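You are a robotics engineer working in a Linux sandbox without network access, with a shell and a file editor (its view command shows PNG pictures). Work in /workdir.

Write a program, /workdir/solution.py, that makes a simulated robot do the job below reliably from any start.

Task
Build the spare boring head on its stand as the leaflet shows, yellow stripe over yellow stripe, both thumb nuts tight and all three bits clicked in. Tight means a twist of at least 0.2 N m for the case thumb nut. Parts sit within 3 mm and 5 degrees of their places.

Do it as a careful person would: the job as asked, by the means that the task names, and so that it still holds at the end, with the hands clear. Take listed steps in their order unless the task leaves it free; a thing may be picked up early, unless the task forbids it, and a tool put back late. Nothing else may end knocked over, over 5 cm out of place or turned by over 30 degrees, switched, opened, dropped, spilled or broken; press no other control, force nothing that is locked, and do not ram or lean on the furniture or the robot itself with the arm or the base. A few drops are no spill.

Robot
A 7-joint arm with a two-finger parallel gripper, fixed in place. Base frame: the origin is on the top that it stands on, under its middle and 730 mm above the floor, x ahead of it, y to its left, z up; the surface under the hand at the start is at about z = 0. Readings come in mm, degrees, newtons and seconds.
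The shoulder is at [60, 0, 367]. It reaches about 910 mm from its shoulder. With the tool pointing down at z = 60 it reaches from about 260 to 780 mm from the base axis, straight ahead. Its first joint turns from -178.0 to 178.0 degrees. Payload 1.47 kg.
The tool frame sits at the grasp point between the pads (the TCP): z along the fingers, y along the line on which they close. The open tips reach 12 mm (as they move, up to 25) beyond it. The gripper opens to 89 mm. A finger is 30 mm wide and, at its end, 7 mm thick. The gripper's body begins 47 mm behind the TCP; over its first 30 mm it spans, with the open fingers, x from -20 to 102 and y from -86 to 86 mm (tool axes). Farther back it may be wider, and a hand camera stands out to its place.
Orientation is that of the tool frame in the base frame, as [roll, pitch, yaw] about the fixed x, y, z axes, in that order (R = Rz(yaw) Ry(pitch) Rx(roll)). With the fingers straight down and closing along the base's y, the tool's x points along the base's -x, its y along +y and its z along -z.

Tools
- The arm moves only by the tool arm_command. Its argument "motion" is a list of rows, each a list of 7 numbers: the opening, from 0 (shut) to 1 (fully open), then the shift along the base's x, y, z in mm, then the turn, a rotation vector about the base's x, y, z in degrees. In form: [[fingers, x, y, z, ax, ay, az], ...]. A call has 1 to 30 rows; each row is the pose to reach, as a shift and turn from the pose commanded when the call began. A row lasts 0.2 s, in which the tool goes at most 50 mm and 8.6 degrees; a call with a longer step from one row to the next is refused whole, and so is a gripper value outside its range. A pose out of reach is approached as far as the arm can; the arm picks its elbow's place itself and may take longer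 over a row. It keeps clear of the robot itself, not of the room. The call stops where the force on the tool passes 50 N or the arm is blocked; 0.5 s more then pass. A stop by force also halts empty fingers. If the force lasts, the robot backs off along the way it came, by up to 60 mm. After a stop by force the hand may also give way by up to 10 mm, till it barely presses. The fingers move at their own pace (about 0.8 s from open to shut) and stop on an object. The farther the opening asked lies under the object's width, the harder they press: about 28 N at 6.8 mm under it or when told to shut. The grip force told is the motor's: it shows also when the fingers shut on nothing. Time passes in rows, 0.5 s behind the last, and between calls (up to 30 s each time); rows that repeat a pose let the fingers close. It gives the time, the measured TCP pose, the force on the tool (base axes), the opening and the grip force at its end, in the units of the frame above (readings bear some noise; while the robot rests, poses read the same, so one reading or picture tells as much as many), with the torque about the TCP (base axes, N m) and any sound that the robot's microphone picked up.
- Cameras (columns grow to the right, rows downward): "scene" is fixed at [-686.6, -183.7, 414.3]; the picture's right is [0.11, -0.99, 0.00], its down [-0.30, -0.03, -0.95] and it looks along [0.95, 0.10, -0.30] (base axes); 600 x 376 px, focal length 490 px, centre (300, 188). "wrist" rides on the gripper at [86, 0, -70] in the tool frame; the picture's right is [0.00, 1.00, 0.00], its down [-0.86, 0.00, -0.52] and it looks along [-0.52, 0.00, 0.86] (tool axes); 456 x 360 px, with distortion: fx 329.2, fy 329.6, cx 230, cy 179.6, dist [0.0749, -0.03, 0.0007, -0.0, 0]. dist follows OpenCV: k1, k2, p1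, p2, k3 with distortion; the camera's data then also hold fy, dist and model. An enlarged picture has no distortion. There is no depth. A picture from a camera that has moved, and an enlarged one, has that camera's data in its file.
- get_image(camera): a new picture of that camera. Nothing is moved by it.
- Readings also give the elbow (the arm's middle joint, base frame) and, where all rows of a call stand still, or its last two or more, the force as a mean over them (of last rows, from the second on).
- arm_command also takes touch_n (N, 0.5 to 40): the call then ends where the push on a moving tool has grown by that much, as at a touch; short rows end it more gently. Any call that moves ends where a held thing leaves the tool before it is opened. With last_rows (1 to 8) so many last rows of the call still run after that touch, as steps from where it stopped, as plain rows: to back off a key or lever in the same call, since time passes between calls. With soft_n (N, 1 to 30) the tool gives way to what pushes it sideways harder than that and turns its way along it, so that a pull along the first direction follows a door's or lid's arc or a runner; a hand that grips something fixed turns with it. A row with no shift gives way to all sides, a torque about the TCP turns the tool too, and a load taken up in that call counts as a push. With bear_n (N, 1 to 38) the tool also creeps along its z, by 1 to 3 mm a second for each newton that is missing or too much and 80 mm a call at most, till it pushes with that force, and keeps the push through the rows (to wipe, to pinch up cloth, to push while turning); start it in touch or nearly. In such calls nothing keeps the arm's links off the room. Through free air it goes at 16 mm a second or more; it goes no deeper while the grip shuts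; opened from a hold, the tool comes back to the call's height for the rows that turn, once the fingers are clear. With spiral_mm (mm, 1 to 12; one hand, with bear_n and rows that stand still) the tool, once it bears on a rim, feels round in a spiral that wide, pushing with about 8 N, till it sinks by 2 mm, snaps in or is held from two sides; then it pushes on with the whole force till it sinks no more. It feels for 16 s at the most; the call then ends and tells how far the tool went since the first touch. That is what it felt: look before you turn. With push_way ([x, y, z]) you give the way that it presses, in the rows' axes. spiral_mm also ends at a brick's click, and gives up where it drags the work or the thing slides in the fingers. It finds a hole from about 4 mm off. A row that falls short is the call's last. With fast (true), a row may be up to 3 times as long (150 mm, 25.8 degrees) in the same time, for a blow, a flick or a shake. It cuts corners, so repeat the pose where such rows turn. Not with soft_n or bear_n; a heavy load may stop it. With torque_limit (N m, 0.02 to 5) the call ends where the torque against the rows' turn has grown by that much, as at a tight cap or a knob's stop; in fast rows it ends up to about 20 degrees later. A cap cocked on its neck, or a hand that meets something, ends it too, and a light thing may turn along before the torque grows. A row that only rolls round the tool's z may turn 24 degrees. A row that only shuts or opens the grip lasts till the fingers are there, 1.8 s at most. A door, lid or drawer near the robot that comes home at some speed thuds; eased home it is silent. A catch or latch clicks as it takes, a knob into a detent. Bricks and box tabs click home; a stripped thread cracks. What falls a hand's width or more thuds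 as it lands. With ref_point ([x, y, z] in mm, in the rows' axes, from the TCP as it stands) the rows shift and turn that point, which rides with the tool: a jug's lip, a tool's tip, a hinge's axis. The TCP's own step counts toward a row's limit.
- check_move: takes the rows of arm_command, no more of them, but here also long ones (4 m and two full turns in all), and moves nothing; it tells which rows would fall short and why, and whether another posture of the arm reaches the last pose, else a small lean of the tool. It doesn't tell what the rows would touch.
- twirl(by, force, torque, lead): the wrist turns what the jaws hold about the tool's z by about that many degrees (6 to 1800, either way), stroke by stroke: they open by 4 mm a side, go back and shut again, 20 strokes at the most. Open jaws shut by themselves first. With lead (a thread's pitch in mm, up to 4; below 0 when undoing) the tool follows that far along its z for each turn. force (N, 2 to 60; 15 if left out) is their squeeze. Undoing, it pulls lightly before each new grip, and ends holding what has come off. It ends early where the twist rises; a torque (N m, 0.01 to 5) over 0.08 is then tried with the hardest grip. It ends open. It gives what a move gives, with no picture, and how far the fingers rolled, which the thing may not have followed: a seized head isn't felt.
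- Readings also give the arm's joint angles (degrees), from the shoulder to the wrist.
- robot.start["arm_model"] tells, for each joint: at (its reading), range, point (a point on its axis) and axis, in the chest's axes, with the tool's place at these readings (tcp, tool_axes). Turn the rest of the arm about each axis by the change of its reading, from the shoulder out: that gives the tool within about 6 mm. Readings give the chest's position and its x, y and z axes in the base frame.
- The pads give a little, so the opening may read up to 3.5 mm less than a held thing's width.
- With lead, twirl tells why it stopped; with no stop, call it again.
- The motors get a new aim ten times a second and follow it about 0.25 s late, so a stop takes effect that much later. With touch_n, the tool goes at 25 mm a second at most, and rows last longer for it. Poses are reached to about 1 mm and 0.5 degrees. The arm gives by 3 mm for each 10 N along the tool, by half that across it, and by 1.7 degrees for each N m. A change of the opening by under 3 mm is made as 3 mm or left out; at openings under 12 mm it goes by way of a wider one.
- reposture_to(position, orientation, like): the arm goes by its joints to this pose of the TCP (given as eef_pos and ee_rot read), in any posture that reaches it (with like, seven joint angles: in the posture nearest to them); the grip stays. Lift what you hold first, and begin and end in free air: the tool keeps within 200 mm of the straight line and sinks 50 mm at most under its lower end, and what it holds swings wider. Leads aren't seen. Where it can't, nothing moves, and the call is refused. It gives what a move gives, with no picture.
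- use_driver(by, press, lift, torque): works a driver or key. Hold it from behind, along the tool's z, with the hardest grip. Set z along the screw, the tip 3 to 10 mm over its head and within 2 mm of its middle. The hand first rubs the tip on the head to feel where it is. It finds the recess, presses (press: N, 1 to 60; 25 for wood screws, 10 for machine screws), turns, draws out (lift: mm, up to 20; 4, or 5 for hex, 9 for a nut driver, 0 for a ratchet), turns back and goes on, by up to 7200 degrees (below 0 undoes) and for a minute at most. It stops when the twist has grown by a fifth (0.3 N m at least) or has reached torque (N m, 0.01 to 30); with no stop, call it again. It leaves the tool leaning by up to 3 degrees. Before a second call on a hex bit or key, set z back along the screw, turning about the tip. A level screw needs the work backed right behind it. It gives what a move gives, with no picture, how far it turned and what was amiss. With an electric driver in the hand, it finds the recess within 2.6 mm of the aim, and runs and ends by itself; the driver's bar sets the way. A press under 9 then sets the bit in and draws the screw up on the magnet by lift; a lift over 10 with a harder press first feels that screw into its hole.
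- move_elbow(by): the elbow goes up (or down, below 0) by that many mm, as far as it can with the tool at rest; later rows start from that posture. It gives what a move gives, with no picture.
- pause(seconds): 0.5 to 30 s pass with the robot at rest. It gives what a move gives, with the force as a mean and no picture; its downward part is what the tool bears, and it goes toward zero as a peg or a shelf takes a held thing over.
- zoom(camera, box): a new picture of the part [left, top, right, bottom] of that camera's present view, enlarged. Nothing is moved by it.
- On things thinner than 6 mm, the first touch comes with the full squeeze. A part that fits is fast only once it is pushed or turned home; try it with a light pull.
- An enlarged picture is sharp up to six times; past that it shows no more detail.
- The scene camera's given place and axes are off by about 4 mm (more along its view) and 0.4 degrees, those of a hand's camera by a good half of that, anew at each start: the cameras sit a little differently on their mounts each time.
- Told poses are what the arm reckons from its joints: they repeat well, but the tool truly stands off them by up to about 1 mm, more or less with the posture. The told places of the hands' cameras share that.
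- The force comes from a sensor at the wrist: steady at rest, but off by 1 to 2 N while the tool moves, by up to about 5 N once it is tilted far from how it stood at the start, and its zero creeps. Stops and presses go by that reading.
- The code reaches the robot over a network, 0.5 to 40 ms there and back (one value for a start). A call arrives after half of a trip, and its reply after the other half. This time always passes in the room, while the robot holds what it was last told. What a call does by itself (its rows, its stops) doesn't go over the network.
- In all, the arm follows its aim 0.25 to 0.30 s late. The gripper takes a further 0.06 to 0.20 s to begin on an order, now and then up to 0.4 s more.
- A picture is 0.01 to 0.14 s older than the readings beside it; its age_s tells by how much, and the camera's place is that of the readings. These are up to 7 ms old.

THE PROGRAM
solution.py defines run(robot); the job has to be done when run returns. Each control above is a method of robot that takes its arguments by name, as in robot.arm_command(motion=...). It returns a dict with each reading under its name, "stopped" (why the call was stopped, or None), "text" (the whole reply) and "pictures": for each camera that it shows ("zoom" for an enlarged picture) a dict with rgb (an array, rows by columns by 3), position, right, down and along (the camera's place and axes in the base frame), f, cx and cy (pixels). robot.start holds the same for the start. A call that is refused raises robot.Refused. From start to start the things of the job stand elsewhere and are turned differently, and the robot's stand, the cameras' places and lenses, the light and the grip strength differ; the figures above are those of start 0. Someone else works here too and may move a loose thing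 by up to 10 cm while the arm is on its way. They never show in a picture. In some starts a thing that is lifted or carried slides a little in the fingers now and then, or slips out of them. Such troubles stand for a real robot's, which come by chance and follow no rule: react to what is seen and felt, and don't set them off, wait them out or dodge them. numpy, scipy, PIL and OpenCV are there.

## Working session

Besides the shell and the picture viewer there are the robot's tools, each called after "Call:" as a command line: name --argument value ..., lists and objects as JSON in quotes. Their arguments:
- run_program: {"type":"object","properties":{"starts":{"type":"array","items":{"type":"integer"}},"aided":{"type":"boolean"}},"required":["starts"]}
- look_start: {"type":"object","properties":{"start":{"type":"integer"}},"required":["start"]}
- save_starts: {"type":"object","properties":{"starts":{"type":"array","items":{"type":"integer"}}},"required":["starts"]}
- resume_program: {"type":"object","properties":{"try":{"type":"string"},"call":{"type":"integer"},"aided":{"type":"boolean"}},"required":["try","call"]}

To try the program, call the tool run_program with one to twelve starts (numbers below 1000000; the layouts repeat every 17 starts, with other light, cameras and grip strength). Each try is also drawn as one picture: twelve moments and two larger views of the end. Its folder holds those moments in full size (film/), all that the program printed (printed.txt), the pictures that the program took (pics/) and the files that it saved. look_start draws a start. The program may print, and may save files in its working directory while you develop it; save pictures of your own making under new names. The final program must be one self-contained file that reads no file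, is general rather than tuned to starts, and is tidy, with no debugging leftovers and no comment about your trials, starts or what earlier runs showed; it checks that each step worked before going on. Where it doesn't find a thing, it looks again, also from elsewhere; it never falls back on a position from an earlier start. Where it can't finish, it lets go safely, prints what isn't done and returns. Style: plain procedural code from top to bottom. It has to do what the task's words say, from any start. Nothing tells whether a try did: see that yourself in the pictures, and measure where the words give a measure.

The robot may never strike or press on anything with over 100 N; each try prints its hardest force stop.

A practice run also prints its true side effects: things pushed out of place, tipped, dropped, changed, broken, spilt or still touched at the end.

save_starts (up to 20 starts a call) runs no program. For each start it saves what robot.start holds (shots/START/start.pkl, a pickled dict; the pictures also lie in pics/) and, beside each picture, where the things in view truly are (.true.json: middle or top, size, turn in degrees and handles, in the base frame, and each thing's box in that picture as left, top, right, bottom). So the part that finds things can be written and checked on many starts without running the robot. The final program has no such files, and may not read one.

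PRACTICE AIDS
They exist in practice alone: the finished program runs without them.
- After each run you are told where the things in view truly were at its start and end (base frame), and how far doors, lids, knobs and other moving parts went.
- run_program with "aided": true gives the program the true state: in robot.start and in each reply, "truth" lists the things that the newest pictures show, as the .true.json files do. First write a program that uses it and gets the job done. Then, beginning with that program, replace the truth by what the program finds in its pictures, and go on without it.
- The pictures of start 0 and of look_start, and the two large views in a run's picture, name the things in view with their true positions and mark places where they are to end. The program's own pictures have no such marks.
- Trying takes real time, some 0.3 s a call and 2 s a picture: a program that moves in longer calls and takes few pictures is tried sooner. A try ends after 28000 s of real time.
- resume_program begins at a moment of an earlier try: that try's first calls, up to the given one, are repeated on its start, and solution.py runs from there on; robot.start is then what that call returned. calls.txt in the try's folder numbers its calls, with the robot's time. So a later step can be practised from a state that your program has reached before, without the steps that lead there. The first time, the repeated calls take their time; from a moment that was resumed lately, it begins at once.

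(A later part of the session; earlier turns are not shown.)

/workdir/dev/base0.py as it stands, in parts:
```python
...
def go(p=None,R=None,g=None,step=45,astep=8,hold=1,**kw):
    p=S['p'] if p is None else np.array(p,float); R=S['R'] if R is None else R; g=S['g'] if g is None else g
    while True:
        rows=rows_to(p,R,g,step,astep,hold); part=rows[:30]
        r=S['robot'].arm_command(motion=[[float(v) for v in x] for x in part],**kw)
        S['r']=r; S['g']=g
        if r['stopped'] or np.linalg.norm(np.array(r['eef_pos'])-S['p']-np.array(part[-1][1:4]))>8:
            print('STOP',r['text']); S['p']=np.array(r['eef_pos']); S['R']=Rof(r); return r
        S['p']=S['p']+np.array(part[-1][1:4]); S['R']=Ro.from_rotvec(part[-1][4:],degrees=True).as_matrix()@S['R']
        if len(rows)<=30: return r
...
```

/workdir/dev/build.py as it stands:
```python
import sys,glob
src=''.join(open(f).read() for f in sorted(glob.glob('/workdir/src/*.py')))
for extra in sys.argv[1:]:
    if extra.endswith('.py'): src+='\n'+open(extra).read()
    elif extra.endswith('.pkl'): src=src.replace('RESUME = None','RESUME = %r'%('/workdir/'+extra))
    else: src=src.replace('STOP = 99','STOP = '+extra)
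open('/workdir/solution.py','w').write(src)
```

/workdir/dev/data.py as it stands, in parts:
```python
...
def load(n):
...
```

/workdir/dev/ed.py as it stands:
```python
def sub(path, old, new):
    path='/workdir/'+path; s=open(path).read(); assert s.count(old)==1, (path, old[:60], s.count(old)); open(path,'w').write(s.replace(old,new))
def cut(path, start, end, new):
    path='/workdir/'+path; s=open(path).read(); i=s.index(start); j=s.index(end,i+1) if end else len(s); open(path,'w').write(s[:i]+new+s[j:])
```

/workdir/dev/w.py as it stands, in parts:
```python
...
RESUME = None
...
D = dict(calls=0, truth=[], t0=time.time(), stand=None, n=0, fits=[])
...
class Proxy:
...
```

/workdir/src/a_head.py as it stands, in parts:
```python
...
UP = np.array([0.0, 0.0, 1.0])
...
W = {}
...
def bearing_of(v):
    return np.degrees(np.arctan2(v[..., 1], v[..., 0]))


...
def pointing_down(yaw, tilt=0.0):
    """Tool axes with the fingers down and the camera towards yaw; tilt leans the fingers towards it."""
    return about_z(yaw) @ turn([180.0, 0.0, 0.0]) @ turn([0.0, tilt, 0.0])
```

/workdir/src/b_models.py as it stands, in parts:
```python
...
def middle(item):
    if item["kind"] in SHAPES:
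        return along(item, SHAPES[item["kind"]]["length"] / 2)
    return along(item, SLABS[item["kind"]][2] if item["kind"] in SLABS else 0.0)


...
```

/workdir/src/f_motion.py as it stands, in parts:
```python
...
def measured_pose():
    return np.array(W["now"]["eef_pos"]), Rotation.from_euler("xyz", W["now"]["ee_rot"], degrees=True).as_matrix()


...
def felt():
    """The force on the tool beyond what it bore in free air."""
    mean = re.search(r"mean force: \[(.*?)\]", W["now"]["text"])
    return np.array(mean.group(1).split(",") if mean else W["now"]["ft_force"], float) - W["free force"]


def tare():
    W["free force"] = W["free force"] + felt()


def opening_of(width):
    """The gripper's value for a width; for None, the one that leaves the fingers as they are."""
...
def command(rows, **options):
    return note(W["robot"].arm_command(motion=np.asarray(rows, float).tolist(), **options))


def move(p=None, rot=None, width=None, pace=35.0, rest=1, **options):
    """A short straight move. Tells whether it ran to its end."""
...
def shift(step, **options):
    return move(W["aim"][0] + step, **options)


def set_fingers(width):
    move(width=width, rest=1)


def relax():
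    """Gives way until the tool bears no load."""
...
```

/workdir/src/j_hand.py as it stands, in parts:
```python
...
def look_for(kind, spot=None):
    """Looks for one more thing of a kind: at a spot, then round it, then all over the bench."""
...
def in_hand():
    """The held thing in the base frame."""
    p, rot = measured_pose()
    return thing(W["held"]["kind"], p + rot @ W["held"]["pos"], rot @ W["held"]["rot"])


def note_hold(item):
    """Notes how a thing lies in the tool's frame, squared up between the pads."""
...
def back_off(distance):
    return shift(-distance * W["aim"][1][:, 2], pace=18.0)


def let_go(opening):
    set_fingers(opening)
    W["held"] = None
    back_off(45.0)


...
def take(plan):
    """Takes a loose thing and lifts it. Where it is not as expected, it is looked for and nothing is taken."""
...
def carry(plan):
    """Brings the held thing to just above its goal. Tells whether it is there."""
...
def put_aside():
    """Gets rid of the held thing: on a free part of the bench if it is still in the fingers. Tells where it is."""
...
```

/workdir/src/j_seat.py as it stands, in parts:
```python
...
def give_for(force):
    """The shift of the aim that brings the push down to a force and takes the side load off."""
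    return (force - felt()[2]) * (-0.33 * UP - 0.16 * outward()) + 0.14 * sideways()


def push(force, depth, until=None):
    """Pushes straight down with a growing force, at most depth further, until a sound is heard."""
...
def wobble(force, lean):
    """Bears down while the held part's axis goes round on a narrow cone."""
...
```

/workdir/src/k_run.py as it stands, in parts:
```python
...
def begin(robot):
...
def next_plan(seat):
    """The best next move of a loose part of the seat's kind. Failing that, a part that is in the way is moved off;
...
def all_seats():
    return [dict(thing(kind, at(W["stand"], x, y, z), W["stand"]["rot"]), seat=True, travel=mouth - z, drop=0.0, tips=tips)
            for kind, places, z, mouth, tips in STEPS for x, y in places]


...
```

```bash
cd /workdir && for r in 017 018 019 020 021; do echo "== $r"; cut -c1-150 runs/${r}_start11/printed.txt | head -22; tail -22 runs/${r}_start11/solution.py | cut -c1-170; done
```

```text
== 017
straddle p[400.9, -261.9, 139.4] r[-179.9, 0.3, -0.2] F[0.2, -0.3, -0.2] M[0.02, 0.03, 0.0] w16.6 gf0.2 ['mean force: [0.38, -0.29, -0.16]']
[401.2, -260.8, 136.4] [0.2, 0.1, -0.1] w16.6 gf0.2 [(103.0, 2)]
[399.8, -261.5, 133.7] [-0.4, 0.2, 0.8] w16.6 gf0.5 [(103.0, 2)]
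[400.2, -261.7, 133.5] [-1.7, 1.1, 6.5] w16.6 gf0.1 [(103.0, 2)]
[401.4, -261.9, 133.7] [-3.2, 1.7, 12.5] w16.9 gf0.8 [(103.0, 4)]
[401.5, -262.2, 133.0] [-3.5, 2.5, 16.8] w17.3 gf2.2 [(103.0, 3)]
[401.5, -262.0, 132.6] [-4.3, 2.3, 21.8] w17.3 gf3.6 [(102.0, 4)]
[401.4, -261.8, 132.5] [-4.9, 3.5, 27.4] w17.3 gf3.2 [(102.0, 4)]
[401.7, -261.9, 132.1] [-6.6, 5.2, 33.9] w18.0 gf4.4 [(102.0, 4)]
[401.5, -261.9, 131.5] [-7.5, 6.7, 38.9] w18.4 gf5.6 [(102.0, 4)]
[401.2, -261.4, 128.8] [-6.6, 5.3, 38.7] w18.7 gf7.0 [(99.0, 4)]
[401.2, -261.4, 126.7] [-6.6, 6.7, 40.6] w18.7 gf7.2 [(97.0, 4)]
[400.8, -259.8, 124.7] [-5.5, 9.6, 43.0] w24.5 gf16.0 [(97.0, 3)]
    r=W['robot'].arm_command(motion=[[float(g),*map(float,d*k/n),*map(float,rv*k/n)] for k in list(range(1,n+1))+[n]*hold],**kw); W['now']=r
    if say is not None or r['stopped']: print(say,b(r))
    return r
def to(p,R=None,**kw):
    p0,R0=measured_pose(); return rel(np.array(p)-p0,(0,0,0) if R is None else turn_of(R@R0.T),**kw)
def xinit(robot,g):
    W['robot']=robot; W['now']=robot.start; W['g']=g; W['mount error']=np.zeros(6); np.set_printoptions(suppress=True,precision=2,linewidth=170)
def tru(*names):
    z=W['robot'].zoom(camera='wrist',box=[0,0,456,360])
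    print([(t['name'],t['centre'],t.get('tilt')) for t in z['truth'] if any(n in t['name'] for n in names) and t['centre'][2]>40])
def pic(): W['robot'].zoom(camera='wrist',box=[150,220,310,346])

def s(r): return f"{r['eef_pos']} {r['ft_force']} w{r['grip_width']} gf{r['grip_force']}"+''.join(l for l in r['text'].split('\n') if 'sound' in l or 'click' in l)
def run(robot):
    top=np.array([400.68,-261.52,137.35]); xinit(robot,26/89)
    rel([0,0,10]); to([top[0],top[1],140]); to([top[0],top[1],140]); rel(g=16.2/89,hold=4,say='straddle')
    for k in range(22):
        e=top-np.array(W['now']['eef_pos'])
        r=rel([0.7*e[0]-0.2,0.7*e[1]+0.15,-3],hold=2,g=W['now']['grip_width']/89)
        z=robot.zoom(camera='wrist',box=[100,150,360,355])
        print(s(r),[(t['centre'][2],t['tilt']) for t in z['truth'] if 'bear' in t['name'] and t['centre'][2]>40])
        if r['ft_force'][2]>42: break
== 018
up [400.2, -261.4, 127.1] [0.5, 0.6, 8.8] w17.3 gf3.4 [([400.0, -261.0, 75.0], 0), ([400.0, -261.0, 97.0], 4)]
up [398.2, -260.3, 130.2] [0.2, 0.3, 0.0] w19.4 gf0.0 [([400.0, -261.0, 75.0], 0), ([400.0, -261.0, 97.0], 4)]
wait [398.2, -260.4, 130.2] [0.0, 0.1, 0.1] w26.6 gf0.1 [([400.0, -261.0, 75.0], 0), ([400.0, -261.0, 97.0], 4)]
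grip [400.8, -261.6, 115.9] [0.3, -0.2, 0.8] w20.5 gf28.6 [([400.0, -261.0, 75.0], 1), ([400.0, -262.0, 97.0], 1)]
pull [400.6, -261.5, 117.5] [0.0, 0.1, -0.7] w20.5 gf28.2 [([400.0, -261.0, 75.0], 1), ([400.0, -262.0, 99.0], 1)]
pull [400.6, -261.5, 119.5] [0.0, 0.1, 0.3] w20.5 gf27.3 [([400.0, -261.0, 75.0], 0), ([400.0, -262.0, 101.0], 1)]
pull [400.6, -261.6, 121.1] [0.6, -0.3, -0.4] w20.5 gf27.6 [([400.0, -261.0, 75.0], 0), ([400.0, -262.0, 103.0], 1)]
push [400.9, -261.8, 121.1] [-0.9, 0.9, 4.3] w20.5 gf28.4 [([400.0, -261.0, 75.0], 0), ([400.0, -262.0, 103.0], 1)]
push [400.8, -261.7, 121.0] [0.1, 0.6, 7.2] w20.5 gf27.5 [([400.0, -261.0, 75.0], 0), ([400.0, -262.0, 102.0], 1)]
push [401.1, -261.8, 121.0] [-2.2, 2.0, 14.0] w20.5 gf27.4 [([401.0, -262.0, 75.0], 1), ([401.0, -262.0, 102.0], 1)]
push [400.9, -261.5, 120.9] [-1.1, 0.0, 16.2] w20.5 gf28.0 [([401.0, -261.0, 75.0], 0), ([401.0, -262.0, 102.0], 1)]
push [401.0, -261.4, 120.4] [-0.9, 0.3, 19.0] w20.5 gf27.9 [([401.0, -261.0, 75.0], 0), ([401.0, -262.0, 102.0], 1)]
push [400.9, -261.2, 118.1] [0.0, 0.5, 19.0] w20.5 gf28.0 [([401.0, -261.0, 75.0], 0), ([401.0, -262.0, 102.0], 1)]
push [401.0, -261.4, 116.0] [-0.3, 0.8, 20.1] w20.2 gf28.3 [([401.0, -261.0, 75.0], 0), ([401.0, -262.0, 102.0], 1)]
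push [400.8, -261.2, 114.0] [0.7, -0.6, 20.0] w20.2 gf27.9 [([401.0, -261.0, 75.0], 0), ([401.0, -261.0, 102.0], 1)]
push [400.7, -261.1, 111.7] [1.1, -1.1, 20.5] w20.2 gf27.8 [([400.0, -261.0, 75.0], 0), ([401.0, -261.0, 101.0], 1)]
push [400.3, -261.1, 108.3] [0.9, 0.7, 20.3] w20.2 gf27.6 [([400.0, -261.0, 75.0], 0), ([400.0, -261.0, 100.0], 1)]
push [400.4, -261.5, 106.3] [0.8, -0.6, 20.3] w20.2 gf27.8 [([400.0, -261.0, 75.0], 0), ([400.0, -261.0, 100.0], 1)]
push [400.4, -261.1, 103.7] [1.0, -1.0, 20.5] w20.2 gf28.1 [([400.0, -261.0, 75.0], 0), ([400.0, -261.0, 99.0], 1)]
push [400.4, -261.1, 101.1] [-0.1, -0.9, 20.3] w20.2 gf27.6 [([400.0, -261.0, 75.0], 0), ([400.0, -261.0, 98.0], 1)]
push [400.3, -261.2, 100.2] [0.3, -0.4, 22.6] w20.2 gf28.5 [([400.0, -261.0, 75.0], 0), ([400.0, -261.0, 97.0], 1)]
    return r
def to(p,R=None,**kw):
    p0,R0=measured_pose(); return rel(np.array(p)-p0,(0,0,0) if R is None else turn_of(R@R0.T),**kw)
def xinit(robot,g):
    W['robot']=robot; W['now']=robot.start; W['g']=g; W['mount error']=np.zeros(6); np.set_printoptions(suppress=True,precision=2,linewidth=170)
def tru(*names):
    z=W['robot'].zoom(camera='wrist',box=[0,0,456,360])
    print([(t['name'],t['centre'],t.get('tilt')) for t in z['truth'] if any(n in t['name'] for n in names) and t['centre'][2]>40])
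def pic(): W['robot'].zoom(camera='wrist',box=[150,220,310,346])

def s(r): return f"{r['eef_pos']} {r['ft_force']} w{r['grip_width']} gf{r['grip_force']}"+''.join(l for l in r['text'].split('\n') if 'sound' in l or 'click' in l)
def run(robot):
    top=np.array([400.68,-261.52,137.35]); xinit(robot,19/89)
    def tell(r,t=''):
        z=robot.zoom(camera='wrist',box=[100,150,360,355])
        print(t,s(r),[(t['centre'],t['tilt']) for t in z['truth'] if ('bear' in t['name'] or 'drive' in t['name']) and t['centre'][2]>40])
    tell(rel([3,-2,16],g=W['now']['grip_width']/89),'up'); tell(rel([0,0,8]),'up'); tell(rel(g=27/89,hold=12),'wait')
    to([top[0],top[1],118]); to([top[0],top[1],116]); tell(rel(g=0,hold=3),'grip')
    for k in range(3): tell(rel([0,0,2]),'pull')
    for k in range(14):
        f=np.array(W['now']['ft_force'])
        tell(rel([0.5*f[0]-0.4,0.5*f[1]+0.3,-2.5],hold=2),'push')
== 019
straddle t191.8 [399.5, -262.1, 139.3] [-179.9, 0.3, -0.2] [-0.1, -0.4, -0.1] w15.1 gf0.2 [([400.0, -261.0, 75.0], 0), ([400.0, -261.0, 103.0], 2)]
 t192.9 [398.9, -262.2, 133.9] [-179.9, 0.3, -0.2] [0.1, -0.1, 0.0] w15.1 gf0.0 [([400.0, -261.0, 75.0], 0), ([400.0, -261.0, 103.0], 2)]
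15 t196.5 [399.4, -262.8, 132.8] [-179.0, 0.2, -0.1] [-0.7, -0.6, 15.5] w15.8 gf3.0 [([400.0, -261.0, 75.0], 0), ([400.0, -261.0, 102.0], 3)]
20 t200.1 [399.2, -263.1, 132.3] [-178.1, 0.1, -0.2] [1.0, -1.4, 20.0] w16.6 gf3.0 [([400.0, -261.0, 75.0], 0), ([400.0, -261.0, 102.0], 3)]
25 t203.6 [399.2, -263.6, 131.4] [-176.6, 0.0, 0.0] [0.9, -1.7, 23.1] w17.3 gf4.5 [([400.0, -261.0, 75.0], 0), ([400.0, -261.0, 102.0], 4)]
30 t207.2 [398.9, -263.5, 130.4] [-173.8, -0.5, 0.1] [0.0, -1.9, 30.8] w18.0 gf6.6 [([400.0, -261.0, 75.0], 1), ([400.0, -260.0, 102.0], 4)]
30 t210.8 [399.1, -261.9, 129.8] [-170.6, -0.5, 0.2] [0.3, -3.1, 28.9] w17.6 gf5.8 [([400.0, -259.0, 76.0], 4), ([400.0, -257.0, 102.0], 7)]
36 t215.1 [398.2, -261.6, 128.4] [-167.6, -1.6, 0.1] [0.6, -10.0, 33.8] w18.4 gf27.1 [([400.0, -258.0, 76.0], 5), ([400.0, -256.0, 102.0], 9)]
    r=W['robot'].arm_command(motion=[[float(g),*map(float,d*k/n),*map(float,rv*k/n)] for k in list(range(1,n+1))+[n]*hold],**kw); W['now']=r
    if say is not None or r['stopped']: print(say,b(r))
    return r
def to(p,R=None,**kw):
    p0,R0=measured_pose(); return rel(np.array(p)-p0,(0,0,0) if R is None else turn_of(R@R0.T),**kw)
def xinit(robot,g):
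    W['robot']=robot; W['now']=robot.start; W['g']=g; W['mount error']=np.zeros(6); np.set_printoptions(suppress=True,precision=2,linewidth=170)
def tru(*names):
    z=W['robot'].zoom(camera='wrist',box=[0,0,456,360])
    print([(t['name'],t['centre'],t.get('tilt')) for t in z['truth'] if any(n in t['name'] for n in names) and t['centre'][2]>40])
def pic(): W['robot'].zoom(camera='wrist',box=[150,220,310,346])

def s(r): return f"t{r['time_s']} {r['eef_pos']} {r['ee_rot']} {r['ft_force']} w{r['grip_width']} gf{r['grip_force']}"+''.join(l for l in r['text'].split('\n') if 'sound'
def run(robot):
    top=np.array([400.68,-261.52,137.35]); xinit(robot,26/89)
    def tell(r,t=''):
        z=robot.zoom(camera='wrist',box=[100,150,360,355])
        print(t,s(r),[(t['centre'],t['tilt']) for t in z['truth'] if ('bear' in t['name'] or 'drive' in t['name']) and t['centre'][2]>40])
    rel([0,0,10]); to([top[0]-1.5,top[1],140]); to([top[0]-1.5,top[1],140]); tell(rel(g=15.6/89,hold=4),'straddle')
    tell(rel([0,0,-6]))
    for n in (15,20,25,30,30,36):
        tell(rel(n=15,hold=0,bear_n=n,soft_n=1,g=W['now']['grip_width']/89),n)
== 020
wobble [401.3, -261.6, 124.5] [179.8, -0.2, -0.2] [0.3, 0.8, 10.7] [-0.03, -0.06, -0.01] [(75.0, 0, -157.0), (105.0, 1, 12.0)]
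wobble [401.5, -261.5, 119.1] [179.6, -0.4, -0.1] [0.0, 1.0, 10.8] [0.03, -0.09, 0.0] [(75.0, 1, -157.0), (101.0, 1, 14.0)]
wobble [401.1, -261.2, 112.9] [179.8, -0.4, -0.1] [-0.2, 1.5, 11.8] [-0.04, -0.01, 0.01] [(75.0, 0, -157.0), (97.0, 1, 15.0)]
twist [401.2, -261.4, 123.2] [179.9, -0.1, 0.0] [-0.9, 1.8, 12.5] [0.02, 0.07, -0.04] [(75.0, 0, -161.0), (107.0, 1, 15.0)]
twist [401.2, -261.7, 122.7] [179.8, 0.2, -0.1] [-1.1, 1.9, 12.4] [0.05, 0.08, -0.03] [(75.0, 0, -162.0), (107.0, 1, 15.0)]
twist [401.0, -261.6, 121.9] [179.5, -0.1, -0.2] [-0.4, 1.7, 12.5] [0.07, 0.03, -0.04] [(75.0, 0, -162.0), (106.0, 1, 15.0)]
circle [401.5, -261.9, 124.0] [179.8, -0.3, -0.1] [-0.4, 1.3, 11.7] [0.02, 0.03, 0.01] [(75.0, 0, -163.0), (108.0, 1, 15.0)]
circle [401.6, -261.8, 122.8] [179.8, -0.3, -0.1] [-1.4, 1.8, 14.2] [0.05, 0.01, 0.02] [(75.0, 0, -164.0), (107.0, 1, 15.0)]
circle [401.6, -261.8, 122.6] [179.9, -0.3, -0.1] [-1.1, 1.4, 13.8] [0.1, 0.02, 0.0] [(75.0, 0, -164.0), (107.0, 1, 15.0)]
def xinit(robot,g):
    W['robot']=robot; W['now']=robot.start; W['g']=g; W['mount error']=np.zeros(6); np.set_printoptions(suppress=True,precision=2,linewidth=170)
def tru(*names):
    z=W['robot'].zoom(camera='wrist',box=[0,0,456,360])
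    print([(t['name'],t['centre'],t.get('tilt')) for t in z['truth'] if any(n in t['name'] for n in names) and t['centre'][2]>40])
def pic(): W['robot'].zoom(camera='wrist',box=[150,220,310,346])

def s(r): return f"{r['eef_pos']} {r['ee_rot']} {r['ft_force']} {r['moment']}"+''.join(l for l in r['text'].split('\n') if 'sound' in l or 'click' in l or 'stopped' in l)
def run(robot):
    top=np.array([400.68,-261.52,137.35]); xinit(robot,0.0); p,R=measured_pose()
    def tell(r,t=''):
        W['now']=r; z=robot.zoom(camera='wrist',box=[100,150,360,355])
        print(t,s(r),[(t['centre'][2],t['tilt'],t['yaw']) for t in z['truth'] if ('bear' in t['name'] or 'drive' in t['name']) and t['centre'][2]>40])
    def back():
        for k in range(12):
            if W['now']['ft_force'][2]<1 and W['now']['eef_pos'][2]>top[2]+1: break
            rel([0,0,8],hold=1)
        to(top+[0,0,2],R); to(top+[0,0,2],R); rel([0,0,-7],n=3); rel([-1.8,1.3,-3],n=3)
    ph=np.arange(1,31)*2*np.pi/6; env=np.r_[np.ones(29),0]; c,sn=np.cos(ph)*env,np.sin(ph)*env; o=0*c
    for name,rows in (('wobble',[o,o,o,o,2.5*c,2.5*sn,o]),('twist',[o,o,o,o,o,o,9.5*sn]),('circle',[o,2*c,2*sn,o,o,o,o])):
        back()
        for k in range(3): tell(robot.arm_command(motion=np.array(rows).T.tolist(),bear_n=13,ref_point=[0,0,-21]),name)
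== 021
(4, 6, 13) [401.0, -261.6, 122.0] [0.1, 1.7, 11.3] [(75.0, 1), (103.0, 1)]
(2.5, 6, 17) [401.1, -261.4, 113.2] [-0.4, 2.1, 15.0] [(75.0, 0), (98.0, 1)]
regrip
(3, 4, 13) [401.6, -261.2, 112.7] [-1.1, 1.8, 13.8] [(75.0, 0), (94.0, 1)]
(3, 6, 9) [401.0, -261.7, 109.1] [0.6, 0.8, 8.8] [(75.0, 1), (91.0, 2)]
(4, 6, 13) [401.1, -261.4, 100.7] [1.0, 1.0, 10.4] [(75.0, 1), (86.0, 1)]
regrip
(4, 6, 13) [400.8, -261.4, 100.5] [0.3, 2.1, 11.8] [(75.0, 1), (82.0, 2)]
(4, 6, 13) [400.4, -261.3, 100.3] [0.8, 1.8, 11.7] [(75.0, 1), (82.0, 1)]
(4, 6, 13) [399.7, -261.3, 100.3] [1.7, -0.8, 9.1] [(75.0, 1), (83.0, 1)]
(4, 6, 13) [399.3, -261.2, 100.3] [2.5, -0.9, 10.6] [(75.0, 1), (83.0, 1)]
def to(p,R=None,**kw):
    p0,R0=measured_pose(); return rel(np.array(p)-p0,(0,0,0) if R is None else turn_of(R@R0.T),**kw)
def xinit(robot,g):
    W['robot']=robot; W['now']=robot.start; W['g']=g; W['mount error']=np.zeros(6); np.set_printoptions(suppress=True,precision=2,linewidth=170)
def tru(*names):
    z=W['robot'].zoom(camera='wrist',box=[0,0,456,360])
    print([(t['name'],t['centre'],t.get('tilt')) for t in z['truth'] if any(n in t['name'] for n in names) and t['centre'][2]>40])
def pic(): W['robot'].zoom(camera='wrist',box=[150,220,310,346])

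def s(r): return f"{r['eef_pos']} {r['ft_force']}"+''.join(l for l in r['text'].split('\n') if 'sound' in l or 'click' in l or 'stopped' in l)
def run(robot):
    top=np.array([400.68,-261.52,137.35]); xinit(robot,0.0); p,R=measured_pose()
    def tell(r,t=''):
        W['now']=r; z=robot.zoom(camera='wrist',box=[100,150,360,355])
        T=[(t['centre'][2],t['tilt']) for t in z['truth'] if ('bear' in t['name'] or 'drive' in t['name']) and t['centre'][2]>40]
        print(t,s(r),T); return T[-1][0]
    to(top+[0,0,2],R); to(top+[0,0,2],R); rel([0,0,-7],n=3); rel([-1.8,1.3,-3],n=3); zc=111
    for amp,per,f in ((4,6,13),(2.5,6,17),(3,4,13),(3,6,9),(4,6,13),(4,6,13),(4,6,13),(4,6,13),(4,6,13)):
        ph=np.arange(1,31)*2*np.pi/per; env=np.r_[np.ones(28),0,0]; c,sn=np.cos(ph)*env,np.sin(ph)*env; o=0*c
        zc=tell(robot.arm_command(motion=np.array([o,o,o,o,amp*c,amp*sn,o]).T.tolist(),bear_n=f,ref_point=[0,0,zc-W['now']['eef_pos'][2]]),(amp,per,f))
        if W['now']['eef_pos'][2]-zc<18 and zc>83:
            rel([1.8,-1.3,f/3+1]); rel(g=25/89,hold=3); to([top[0],top[1],zc+22],R); to([top[0],top[1],zc+22],R); rel(g=0,hold=3); rel([-1.8,1.3,-3],n=3); print('regrip')
```

```bash
cd /workdir && cat > dev/x6.py <<'E'
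def run(robot):
    begin(Proxy(robot))
    w, d = pickle.load(open(RESUME, 'rb')); W.update(w); D.update(d, t0=time.time())
    def tell(t):
        z = robot.zoom(camera='wrist', box=[100, 150, 360, 355])
        print(t, W['now']['eef_pos'], felt(), W['now']['grip_width'], [(b['centre'], b['tilt']) for b in z['truth'] if 'bear' in b['name'] and b['centre'][2] > 40 and np.linalg.norm((b['centre'] - seat['pos'])[:2]) < 8])
        return [b['centre'][2] for b in z['truth'] if 'bear' in b['name'] and b['centre'][2] > 40 and np.linalg.norm((b['centre'] - seat['pos'])[:2]) < 8][0]
    for seat in all_seats()[9:11]:
        plan = next_plan(seat); take(plan); carry(plan); goal = plan['goal']
        shift(-20 * UP, pace=1.0, touch_n=2.0, rest=2); tell('touch')
        if seat['pos'][0] < 400:
            push(9.0, 2.5); wobble(10, 3.0); relax(); tell('wob'); shift(1.5 * UP); tell('lift')
        set_fingers(26.5); h = tell('open')
        for k in range(4):
            if h < 84: break
            shift((h - 6 - in_hand()['pos'][2]) * UP); set_fingers(0); note_hold(dict(seat, pos=np.r_[seat['pos'][:2], h - 6])); tell('shut')
            if k == 0: shift(1.0 * UP); tell('lift')
            if k == 1: shift(-10 * UP, pace=0.5, touch_n=1.0, rest=2); tell('down'); shift(1.0 * UP); tell('lift')
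            if k >= 2: push(9.0, 2.5); wobble(10, 3.0); relax(); tell('wob'); shift(2.0 * UP); tell('lift')
            set_fingers(26.5); h = tell('open')
        let_go(26.5); W['things'].append(seat)
E
python3 dev/build.py dev/w.py dev/x6.py runs/031_start27/state_550.pkl
```

```text
(no output)
```

Call:
resume_program --try "031_start27" --call 550 --aided true

```text
start 27: the program crashed; ended at 666 s after 17 calls; force stops 0; side effects: none; picture: runs/034_start27/film.png
truly, at the start (base frame, mm): bronze bush middle [561.0, -359.0, 9.0], turned -27.0 degrees; side spindle middle [632.0, -385.0, 30.0], turned 29.0 degrees; bronze bush middle [476.0, -317.0, 19.0], turned 13.0 degrees; drive spindle middle [805.0, -118.0, 34.0], turned 106.0 degrees; needle bearing middle [35.0, -302.0, 6.0], turned 33.0 degrees; bronze bush middle [633.0, -112.0, 9.0], turned -25.0 degrees; side spindle middle [353.0, -376.0, 30.0], turned -33.0 degrees; needle bearing middle [69.0, -396.0, 6.0], turned -77.0 degrees; dowel pin middle [592.0, -358.0, 14.0], turned -62.0 degrees; dowel pin middle [580.0, -324.0, 14.0], turned -56.0 degrees; gear case middle [253.0, -59.0, 20.0], turned -154.0 degrees; case thumb nut middle [659.0, -301.0, 9.0], turned 3.0 degrees; case thumb nut middle [590.0, -66.0, 9.0], turned 97.0 degrees; dowel drill middle [212.0, -336.0, 34.0], turned 71.0 degrees; hinge cup bit middle [141.0, -178.0, 12.0], turned 22.0 degrees; dowel drill middle [161.0, -319.0, 34.0], turned 71.0 degrees
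truly, at the end (base frame, mm): side spindle middle [424.0, -255.0, 80.0], turned 86.0 degrees; drive spindle middle [380.0, -402.0, 12.0], turned -62.0 degrees; needle bearing middle [36.0, -316.0, 6.0], turned 35.0 degrees; side spindle middle [376.0, -255.0, 80.0], turned 4.0 degrees; needle bearing middle [69.0, -396.0, 6.0], turned -77.0 degrees; dowel pin middle [350.0, -246.0, 58.0], turned 63.0 degrees; gear case middle [253.0, -59.0, 20.0], turned -154.0 degrees; case thumb nut middle [659.0, -301.0, 9.0], turned 3.0 degrees; case thumb nut middle [590.0, -66.0, 9.0], turned 97.0 degrees; dowel drill middle [212.0, -336.0, 34.0], turned 71.0 degrees; hinge cup bit middle [141.0, -178.0, 12.0], turned 22.0 degrees; dowel drill middle [161.0, -319.0, 34.0], turned 71.0 degrees; bit holder middle [161.0, -319.0, 11.0], turned 161.0 degrees; yellow hose plug middle [-225.0, -310.0, 6.0], turned -180.0 degrees; leaflet middle [349.0, -570.0, 133.0], turned -176.0 degrees
touch [91.9, -334.2, 99.8] [-0.  -0.2  0. ] 88.8 []
Traceback (most recent call last):
  File "solution.py", line 2066, in run
    shift(-20 * UP, pace=1.0, touch_n=2.0, rest=2); tell('touch')
                                                    ~~~~^^^^^^^^^
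  File "solution.py", line 2063, in tell
    return [b['centre'][2] for b in z['truth'] if 'bear' in b['name'] and b['centre'][2] > 40 and np.linalg.norm((b['centre'] - seat['pos'])[:2]) < 8][0]
           ~~~~~~~~~~~~~~~~~~~~~~~~~~~~~~~~~~~~~~~~~~~~~~~~~~~~~~~~~~~~~~~~~~~~~~~~~~~~~~~~~~~~~~~~~~~~~~~~~~~~~~~~~~~~~~~~~~~~~~~~~~~~~~~~~~~~~~~~~~~^^^
IndexError: list index out of range
```

```bash
cd /workdir && python3 - <<'E'
import sys; sys.path.insert(0,'dev')
from ed import *
sub('dev/x6.py',"plan = next_plan(seat); take(plan); carry(plan); goal = plan['goal']","""while True:
            plan = next_plan(seat)
            if take(plan):
                if carry(plan): break
                look_for('bearing', put_aside())""")
E
python3 dev/build.py dev/w.py dev/x6.py runs/031_start27/state_550.pkl
```

```text
(no output)
```

Call:
resume_program --try "031_start27" --call 550 --aided true

```text
start 27: the program ran to its end; ended at 805 s after 146 calls; force stops 0; side effects: none; picture: runs/035_start27/film.png
truly, at the start (base frame, mm): bronze bush middle [561.0, -359.0, 9.0], turned -27.0 degrees; side spindle middle [632.0, -385.0, 30.0], turned 29.0 degrees; bronze bush middle [476.0, -317.0, 19.0], turned 13.0 degrees; drive spindle middle [805.0, -118.0, 34.0], turned 106.0 degrees; needle bearing middle [35.0, -302.0, 6.0], turned 33.0 degrees; bronze bush middle [633.0, -112.0, 9.0], turned -25.0 degrees; side spindle middle [353.0, -376.0, 30.0], turned -33.0 degrees; needle bearing middle [69.0, -396.0, 6.0], turned -77.0 degrees; dowel pin middle [592.0, -358.0, 14.0], turned -62.0 degrees; dowel pin middle [580.0, -324.0, 14.0], turned -56.0 degrees; gear case middle [253.0, -59.0, 20.0], turned -154.0 degrees; case thumb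 nut middle [659.0, -301.0, 9.0], turned 3.0 degrees; case thumb nut middle [590.0, -66.0, 9.0], turned 97.0 degrees; dowel drill middle [212.0, -336.0, 34.0], turned 71.0 degrees; hinge cup bit middle [141.0, -178.0, 12.0], turned 22.0 degrees; dowel drill middle [161.0, -319.0, 34.0], turned 71.0 degrees
truly, at the end (base frame, mm): side spindle middle [424.0, -255.0, 80.0], turned 88.0 degrees; needle bearing middle [384.0, -367.0, 6.0], turned 108.0 degrees; bronze bush middle [376.0, -255.0, 56.0], turned 46.0 degrees; drive spindle middle [380.0, -402.0, 12.0], turned -62.0 degrees; needle bearing middle [424.0, -255.0, 109.0], turned 143.0 degrees; bronze bush middle [400.0, -261.0, 56.0], turned -53.0 degrees; side spindle middle [376.0, -255.0, 80.0], turned 7.0 degrees; needle bearing middle [376.0, -255.0, 104.0], turned -7.0 degrees; dowel pin middle [450.0, -270.0, 58.0], turned 157.0 degrees; dowel pin middle [350.0, -246.0, 58.0], turned 63.0 degrees; gear case middle [253.0, -59.0, 20.0], turned -154.0 degrees; case thumb nut middle [659.0, -301.0, 9.0], turned 3.0 degrees; case thumb nut middle [590.0, -66.0, 9.0], turned 97.0 degrees; dowel drill middle [212.0, -336.0, 34.0], turned 71.0 degrees; hinge cup bit middle [141.0, -178.0, 12.0], turned 22.0 degrees; dowel drill middle [161.0, -319.0, 34.0], turned 71.0 degrees
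0.2 -0.1] 26.5 [([425.0, -255.0, 112.0], 0)]
shut [424.3, -254.9, 135.4] [0.1 0.2 0.2] 20.5 [([425.0, -255.0, 112.0], 0)]
down [424.3, -254.9, 135.4] [0.2 0.  0.3] 20.5 [([425.0, -255.0, 112.0], 0)]
lift [424.0, -254.7, 136.1] [ 0.   0.3 -0.2] 20.5 [([424.0, -255.0, 113.0], 0)]
open [424.0, -254.7, 136.0] [-0.   0.3  0. ] 26.5 [([425.0, -255.0, 113.0], 0)]
shut [424.3, -254.9, 137.2] [-0.1  0.3  0.1] 20.5 [([425.0, -255.0, 113.0], 0)]
wob [424.9, -254.8, 131.3] [-0.   0.3  0.3] 20.5 [([425.0, -255.0, 108.0], 0)]
lift [424.9, -255.3, 133.1] [0.  0.1 0.3] 20.5 [([425.0, -255.0, 110.0], 0)]
open [425.0, -255.4, 133.1] [0.1 0.3 0.1] 26.5 [([424.0, -255.0, 110.0], 1)]
shut [424.5, -255.3, 134.3] [-0.   0.4  0.2] 20.5 [([424.0, -255.0, 110.0], 1)]
wob [424.6, -254.9, 129.5] [0.3 0.2 0.9] 20.5 [([424.0, -255.0, 107.0], 2)]
lift [424.6, -254.9, 131.4] [0.  0.5 0.4] 20.5 [([424.0, -255.0, 109.0], 2)]
open [424.6, -254.9, 131.4] [0.1 0.4 0.3] 26.5 [([424.0, -255.0, 109.0], 3)]
touch [376.3, -255.2, 135.5] [-0.2  0.1  0.5] 20.5 [([376.0, -255.0, 113.0], 0)]
wob [376.0, -254.6, 127.5] [-0.6 -0.2  0.8] 20.5 [([376.0, -255.0, 105.0], 0)]
lift [375.8, -254.3, 128.3] [-0.1  0.  -0.5] 20.5 [([376.0, -255.0, 106.0], 0)]
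open [376.2, -254.5, 129.5] [-0.2 -0.   0. ] 26.5 [([376.0, -255.0, 107.0], 0)]
shut [376.2, -254.5, 129.5] [-0.2 -0.1  0.2] 20.5 [([376.0, -255.0, 107.0], 0)]
lift [375.8, -254.3, 130.4] [-0.3  0.1  0.1] 20.5 [([376.0, -255.0, 108.0], 0)]
open [375.8, -254.3, 130.3] [-0.2 -0.1  0. ] 26.5 [([376.0, -254.0, 108.0], 1)]
shut [375.8, -254.3, 130.3] [-0.2 -0.1  0.1] 20.5 [([376.0, -255.0, 108.0], 1)]
down [375.8, -254.3, 130.4] [ 0.  -0.1  0.4] 20.5 [([376.0, -255.0, 108.0], 1)]
lift [375.7, -254.4, 131.2] [-0.2  0.1  0.1] 20.5 [([376.0, -254.0, 108.0], 1)]
open [375.7, -254.4, 131.2] [-0.2 -0.   0.1] 26.5 [([376.0, -254.0, 108.0], 1)]
shut [375.8, -254.2, 130.1] [-0.3 -0.1  0.3] 20.5 [([376.0, -254.0, 108.0], 1)]
wob [375.5, -254.8, 125.0] [ 0.8 -0.6  0.9] 20.5 [([375.0, -255.0, 104.0], 0)]
lift [375.5, -254.8, 126.7] [-0.3 -0.2  0.2] 20.5 [([375.0, -255.0, 106.0], 0)]
open [375.6, -254.7, 127.6] [-0.2 -0.3  0.1] 26.5 [([375.0, -255.0, 106.0], 1)]
shut [375.6, -254.7, 127.6] [-0.1 -0.4  0.3] 20.5 [([375.0, -255.0, 106.0], 0)]
wob [375.4, -255.2, 123.0] [ 0.6 -0.6  1.1] 20.5 [([375.0, -255.0, 103.0], 0)]
lift [375.8, -255.1, 124.6] [-0.1 -0.2  0.1] 20.5 [([375.0, -255.0, 104.0], 0)]
open [375.8, -255.1, 124.6] [-0.2 -0.3  0.1] 26.5 [([376.0, -255.0, 104.0], 1)]
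```

```bash
cd /workdir && cat > dev/x6.py <<'E'
def run(robot):
    begin(Proxy(robot))
    w, d = pickle.load(open(RESUME, 'rb')); W.update(w); D.update(d, t0=time.time())
    def tell(t):
        z = robot.zoom(camera='wrist', box=[100, 150, 360, 355])
        b = [b for b in z['truth'] if 'bear' in b['name'] and b['centre'][2] > 40 and np.linalg.norm((b['centre'] - seat['pos'])[:2]) < 8][0]
        print(t, W['now']['eef_pos'][2], b['centre'][2], b['tilt'], W['now']['grip_width'], file=out, flush=True)
        return b['centre'][2]
    out = open('x.txt', 'w')
    def wob(ax, ay, per, f):
        ph, on = np.arange(1, 31) * 2 * np.pi / per, np.r_[np.ones(28), 0.0, 0.0]
        R = measured_pose()[1]
        rows = np.zeros((30, 7)); rows[:, 1:3] = give_for(f)[:2]
        rows[:, 4:7] = np.outer(ax * on * np.sin(ph), R[:, 0]) + np.outer(ay * on * np.cos(ph), R[:, 1])
        command(rows, bear_n=f, push_way=[0.0, 0.0, -1.0], ref_point=(middle(in_hand()) - measured_pose()[0]).tolist()); W['aim'] = measured_pose()
    seat = all_seats()[9]
    while True:
        plan = next_plan(seat)
        if take(plan):
            if carry(plan): break
            look_for('bearing', put_aside())
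    goal = plan['goal']; shift(-20 * UP, pace=1.0, touch_n=2.0, rest=2); h = tell('touch'); top = measured_pose()
    for v in ((4, 0, 6, 12), (0, 4, 6, 12), (4, 4, 6, 12), (4, 0, 4, 12), (6, 0, 6, 12), (4, 0, 6, 6), (4, 4, 6, 6), (6, 0, 8, 8), (4, 0, 6, 18), (2, 0, 4, 12), (5, 5, 8, 8)):
        for k in range(2):
            wob(*v); h = tell(v)
        relax(); set_fingers(26.5)
        move(np.r_[top[0][:2], h + 22.5], top[1]); set_fingers(0)
        move(top[0] + UP, top[1], pace=3.0); h = tell('up')
        set_fingers(26.5); move(np.r_[top[0][:2], h + 22.5], top[1]); set_fingers(0); note_hold(dict(seat, pos=np.r_[seat['pos'][:2], h - 6])); tell('held')
E
python3 dev/build.py dev/w.py dev/x6.py runs/031_start27/state_550.pkl
```

```text
(no output)
```

Call:
resume_program --try "031_start27" --call 550 --aided true

```text
start 27: the program ran to its end; ended at 940 s after 193 calls; force stops 0; side effects: head bearing1 is still touched; picture: runs/036_start27/film.png
truly, at the start (base frame, mm): bronze bush middle [561.0, -359.0, 9.0], turned -27.0 degrees; side spindle middle [632.0, -385.0, 30.0], turned 29.0 degrees; bronze bush middle [476.0, -317.0, 19.0], turned 13.0 degrees; drive spindle middle [805.0, -118.0, 34.0], turned 106.0 degrees; needle bearing middle [35.0, -302.0, 6.0], turned 33.0 degrees; bronze bush middle [633.0, -112.0, 9.0], turned -25.0 degrees; side spindle middle [353.0, -376.0, 30.0], turned -33.0 degrees; needle bearing middle [69.0, -396.0, 6.0], turned -77.0 degrees; dowel pin middle [592.0, -358.0, 14.0], turned -62.0 degrees; dowel pin middle [580.0, -324.0, 14.0], turned -56.0 degrees; gear case middle [253.0, -59.0, 20.0], turned -154.0 degrees; case thumb nut middle [659.0, -301.0, 9.0], turned 3.0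 degrees; case thumb nut middle [590.0, -66.0, 9.0], turned 97.0 degrees; dowel drill middle [212.0, -336.0, 34.0], turned 71.0 degrees; hinge cup bit middle [141.0, -178.0, 12.0], turned 22.0 degrees; dowel drill middle [161.0, -319.0, 34.0], turned 71.0 degrees
truly, at the end (base frame, mm): bronze bush middle [424.0, -255.0, 56.0], turned 46.0 degrees; side spindle middle [424.0, -255.0, 80.0], turned 86.0 degrees; needle bearing middle [384.0, -367.0, 6.0], turned 108.0 degrees; drive spindle middle [380.0, -402.0, 12.0], turned -62.0 degrees; needle bearing middle [424.0, -255.0, 112.0], turned 142.0 degrees; bronze bush middle [400.0, -261.0, 56.0], turned -53.0 degrees; side spindle middle [376.0, -255.0, 80.0], turned 4.0 degrees; needle bearing middle [69.0, -396.0, 6.0], turned -77.0 degrees; dowel pin middle [450.0, -270.0, 58.0], turned 157.0 degrees; dowel pin middle [350.0, -246.0, 58.0], turned 63.0 degrees; gear case middle [253.0, -59.0, 20.0], turned -154.0 degrees; case thumb nut middle [659.0, -301.0, 9.0], turned 3.0 degrees; case thumb nut middle [590.0, -66.0, 9.0], turned 97.0 degrees; dowel drill middle [212.0, -336.0, 34.0], turned 71.0 degrees; hinge cup bit middle [141.0, -178.0, 12.0], turned 22.0 degrees; dowel drill middle [161.0, -319.0, 34.0], turned 71.0 degrees
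```

```bash
cd /workdir && cat runs/036_start27/x.txt
```

```text
touch 135.7 113.0 0 20.5
(4, 0, 6, 12) 128.2 107.0 1 20.5
(4, 0, 6, 12) 123.9 105.0 1 20.5
up 136.5 114.0 1 20.5
held 136.5 112.0 7 20.5
(0, 4, 6, 12) 130.5 108.0 8 20.5
(0, 4, 6, 12) 127.1 108.0 7 20.5
up 136.2 114.0 7 20.5
held 136.1 111.0 7 20.5
(4, 4, 6, 12) 128.5 107.0 8 20.5
(4, 4, 6, 12) 122.7 105.0 5 20.5
up 137.4 115.0 5 20.5
held 137.9 112.0 3 20.5
(4, 0, 4, 12) 129.7 107.0 4 20.5
(4, 0, 4, 12) 124.6 105.0 5 20.5
up 137.3 115.0 5 20.5
held 137.2 112.0 7 20.7
(6, 0, 6, 12) 126.3 105.0 2 20.5
(6, 0, 6, 12) 120.1 102.0 1 20.5
up 137.2 115.0 2 20.5
held 138.4 113.0 4 20.5
(4, 0, 6, 6) 133.1 108.0 3 20.5
(4, 0, 6, 6) 130.6 106.0 3 20.5
up 136.5 114.0 4 20.5
held 136.4 112.0 3 20.5
(4, 4, 6, 6) 131.6 108.0 6 20.5
(4, 4, 6, 6) 128.2 106.0 4 20.5
up 137.6 115.0 4 20.5
held 138.6 112.0 4 20.5
(6, 0, 8, 8) 132.3 107.0 5 20.5
(6, 0, 8, 8) 127.6 105.0 5 20.5
up 135.9 113.0 5 20.5
held 135.0 113.0 5 20.5
(4, 0, 6, 18) 125.0 106.0 5 20.5
(4, 0, 6, 18) 118.2 103.0 4 20.0
up 136.8 114.0 4 20.5
held 136.8 113.0 4 20.5
(2, 0, 4, 12) 131.1 108.0 3 20.5
(2, 0, 4, 12) 127.8 107.0 3 20.5
up 137.1 114.0 3 20.5
held 137.0 112.0 3 20.5
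(5, 5, 8, 8) 131.0 107.0 6 20.5
(5, 5, 8, 8) 127.1 106.0 6 20.5
up 136.5 114.0 6 20.5
held 136.3 112.0 6 20.5
```

```bash
cd /workdir && cat > dev/x6.py <<'E'
def run(robot):
    begin(Proxy(robot))
    w, d = pickle.load(open(RESUME, 'rb')); W.update(w); D.update(d, t0=time.time())
    def tell(t):
        z = robot.zoom(camera='wrist', box=[100, 150, 360, 355])
        b = [b for b in z['truth'] if 'bear' in b['name'] and b['centre'][2] > 40 and np.linalg.norm((b['centre'] - seat['pos'])[:2]) < 8]
        b = b[0] if b else dict(centre=[0, 0, 0], tilt=-1)
        print(t, W['now']['eef_pos'], felt(), b['centre'][2], b['tilt'], W['now']['grip_width'], file=out, flush=True)
        return b['centre'][2]
    out = open('x.txt', 'w')
    def wob(ax, ay, per, f, back=24):
        ph, on = np.arange(1, 31) * 2 * np.pi / per, np.r_[np.ones(28), 0.0, 0.0]
        p, R = measured_pose()
        rows = np.zeros((30, 7)); rows[:, 0] = opening_of(None); rows[:, 1:3] = give_for(f)[:2]
        rows[:, 4:7] = np.outer(ax * on * np.sin(ph), R[:, 0]) + np.outer(ay * on * np.cos(ph), R[:, 1])
        command(rows, bear_n=f, push_way=[0.0, 0.0, -1.0], ref_point=[0, 0, -back]); W['aim'] = measured_pose()
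    for n, seat in enumerate(all_seats()[9:11]):
        while True:
            plan = next_plan(seat)
            if take(plan):
                if carry(plan): break
                look_for('bearing', put_aside())
        goal = plan['goal']; shift(-20 * UP, pace=1.0, touch_n=2.0, rest=2); h = tell('touch'); top = measured_pose()
        wobble(13, 3.5); h = tell('wob'); relax(); let_go(26.5); W['things'].append(seat)
        R = pointing_down(bearing_of(seat['rot'][:, 0]) + 180 * (top[1][:, 0] @ seat['rot'][:, 0] < 0))
        move(np.r_[seat['pos'][:2], 150], R); set_fingers(15.5); tare(); tell('straddle')
        shift(-30 * UP, pace=1.0, touch_n=3.0, rest=2); tell('touch')
        if n == 0:
            for v in ((4, 0, 6, 12), (0, 4, 6, 12), (4, 4, 6, 12), (4, 0, 4, 12), (6, 0, 6, 12), (4, 0, 6, 20), (4, 4, 6, 20), (6, 0, 6, 20)):
                wob(*v, 31); h = tell(v)
        else:
            for k in range(22):
                shift(give_for(min(44, felt()[2] + 6)), rest=2); tell('push')
                if W['now']['grip_width'] > 20: break
        relax(); back_off(50)
E
python3 dev/build.py dev/w.py dev/x6.py runs/031_start27/state_550.pkl
```

```text
(no output)
```

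Call:
resume_program --try "031_start27" --call 550 --aided true

```text
start 27: the program ran to its end; ended at 817 s after 129 calls; force stops 0; side effects: none; picture: runs/037_start27/film.png
truly, at the start (base frame, mm): bronze bush middle [561.0, -359.0, 9.0], turned -27.0 degrees; side spindle middle [632.0, -385.0, 30.0], turned 29.0 degrees; bronze bush middle [476.0, -317.0, 19.0], turned 13.0 degrees; drive spindle middle [805.0, -118.0, 34.0], turned 106.0 degrees; needle bearing middle [35.0, -302.0, 6.0], turned 33.0 degrees; bronze bush middle [633.0, -112.0, 9.0], turned -25.0 degrees; side spindle middle [353.0, -376.0, 30.0], turned -33.0 degrees; needle bearing middle [69.0, -396.0, 6.0], turned -77.0 degrees; dowel pin middle [592.0, -358.0, 14.0], turned -62.0 degrees; dowel pin middle [580.0, -324.0, 14.0], turned -56.0 degrees; gear case middle [253.0, -59.0, 20.0], turned -154.0 degrees; case thumb nut middle [659.0, -301.0, 9.0], turned 3.0 degrees; case thumb nut middle [590.0, -66.0, 9.0], turned 97.0 degrees; dowel drill middle [212.0, -336.0, 34.0], turned 71.0 degrees; hinge cup bit middle [141.0, -178.0, 12.0], turned 22.0 degrees; dowel drill middle [161.0, -319.0, 34.0], turned 71.0 degrees
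truly, at the end (base frame, mm): side spindle middle [424.0, -255.0, 80.0], turned 88.0 degrees; needle bearing middle [384.0, -367.0, 6.0], turned 108.0 degrees; bronze bush middle [376.0, -254.0, 56.0], turned 45.0 degrees; drive spindle middle [380.0, -402.0, 12.0], turned -62.0 degrees; needle bearing middle [424.0, -255.0, 103.0], turned 143.0 degrees; bronze bush middle [400.0, -261.0, 56.0], turned -53.0 degrees; side spindle middle [376.0, -254.0, 80.0], turned 5.0 degrees; needle bearing middle [375.0, -254.0, 81.0], turned -8.0 degrees; dowel pin middle [450.0, -270.0, 58.0], turned 157.0 degrees; dowel pin middle [350.0, -246.0, 58.0], turned 63.0 degrees; gear case middle [253.0, -59.0, 20.0], turned -154.0 degrees; case thumb nut middle [659.0, -301.0, 9.0], turned 3.0 degrees; case thumb nut middle [590.0, -66.0, 9.0], turned 97.0 degrees; dowel drill middle [212.0, -336.0, 34.0], turned 71.0 degrees; hinge cup bit middle [141.0, -178.0, 12.0], turned 22.0 degrees; dowel drill middle [161.0, -319.0, 34.0], turned 71.0 degrees
```

```bash
cd /workdir && cat runs/037_start27/x.txt
```

```text
touch [424.4, -254.8, 135.3] [ 0.  -0.1  0.6] 113.0 0 20.5
wob [426.0, -255.8, 126.5] [-1.  -0.7 11.8] 107.0 5 20.5
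straddle [424.8, -254.5, 149.3] [0. 0. 0.] 107.0 4 15.6
touch [425.1, -254.8, 138.0] [-0.1  0.4  0.8] 107.0 4 15.6
(4, 0, 6, 12) [425.7, -255.8, 137.3] [-0.4 -0.6 10. ] 106.0 4 15.6
(0, 4, 6, 12) [425.8, -255.6, 137.3] [ 0.1 -0.5 11.7] 106.0 4 15.6
(4, 4, 6, 12) [426.1, -255.8, 137.2] [-0.3 -0.8 11.9] 106.0 4 15.6
(4, 0, 4, 12) [426.2, -256.0, 137.1] [ 1.1 -0.4 11. ] 106.0 4 15.6
(6, 0, 6, 12) [426.3, -255.9, 136.4] [ 0.9 -0.6 10.7] 106.0 3 15.6
(4, 0, 6, 20) [426.8, -255.8, 135.4] [ 1.  -0.3 17.6] 105.0 4 16.1
(4, 4, 6, 20) [426.6, -255.2, 133.2] [-0.5  0.5 18.4] 103.0 2 16.3
(6, 0, 6, 20) [427.1, -254.8, 132.9] [ 0.2  1.4 20. ] 103.0 1 16.3
touch [376.1, -255.5, 136.1] [ 0.2  0.2 -0.3] 113.0 0 20.5
wob [376.7, -255.9, 124.8] [ 0.1  0.6 11.1] 103.0 1 20.5
straddle [376.4, -254.2, 149.8] [-0.  0.  0.] 103.0 1 15.6
touch [377.1, -254.8, 134.2] [-0.2  0.1  0.5] 103.0 1 15.6
push [376.9, -254.4, 134.1] [-0.1 -1.1  3.6] 103.0 1 15.6
push [376.9, -254.4, 134.0] [-0.  -0.3  7.4] 103.0 1 15.6
push [376.8, -254.5, 133.9] [-0.   0.8 11.4] 103.0 1 15.6
push [376.8, -254.4, 133.9] [-0.4  0.2 14.9] 103.0 1 15.6
push [376.7, -254.5, 133.8] [-0.4  0.9 18.3] 103.0 1 16.1
push [376.8, -254.6, 133.6] [-0.9  0.  20.2] 103.0 1 16.1
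push [376.5, -254.3, 131.5] [ 0.6 -0.2 20.2] 101.0 0 16.1
push [376.2, -254.3, 131.0] [ 0.9 -1.3 21.7] 100.0 0 16.3
push [376.0, -254.1, 128.7] [ 1.9 -1.8 20.7] 98.0 0 16.3
push [375.9, -254.2, 127.4] [ 2.  -1.3 22.4] 97.0 0 16.3
push [376.0, -254.1, 125.0] [ 2.3 -1.6 22.4] 94.0 0 16.3
push [376.0, -254.0, 123.7] [ 2.5 -2.6 23.6] 93.0 1 16.8
push [375.8, -253.8, 122.3] [ 2.5 -2.6 23.5] 92.0 1 16.8
push [375.9, -253.9, 120.7] [ 3.6 -2.7 23.5] 90.0 1 16.8
push [376.0, -253.8, 119.2] [ 3.6 -2.6 23.8] 88.0 1 16.8
push [375.8, -253.8, 116.5] [ 3.8 -2.8 23.7] 85.0 1 16.8
push [375.8, -253.8, 114.0] [ 4.  -3.  23.3] 83.0 1 16.8
push [375.6, -253.9, 111.8] [ 3.9 -2.9 23.3] 81.0 1 16.8
push [375.5, -253.7, 111.8] [ 4.6 -4.  23.9] 81.0 1 17.2
push [375.6, -253.8, 111.6] [ 3.4 -1.4 29.1] 81.0 0 16.8
push [375.6, -253.7, 111.6] [ 1.2 -1.4 33.9] 81.0 0 17.2
push [375.5, -253.7, 111.5] [ 1.3 -0.4 37.9] 81.0 0 17.7
```

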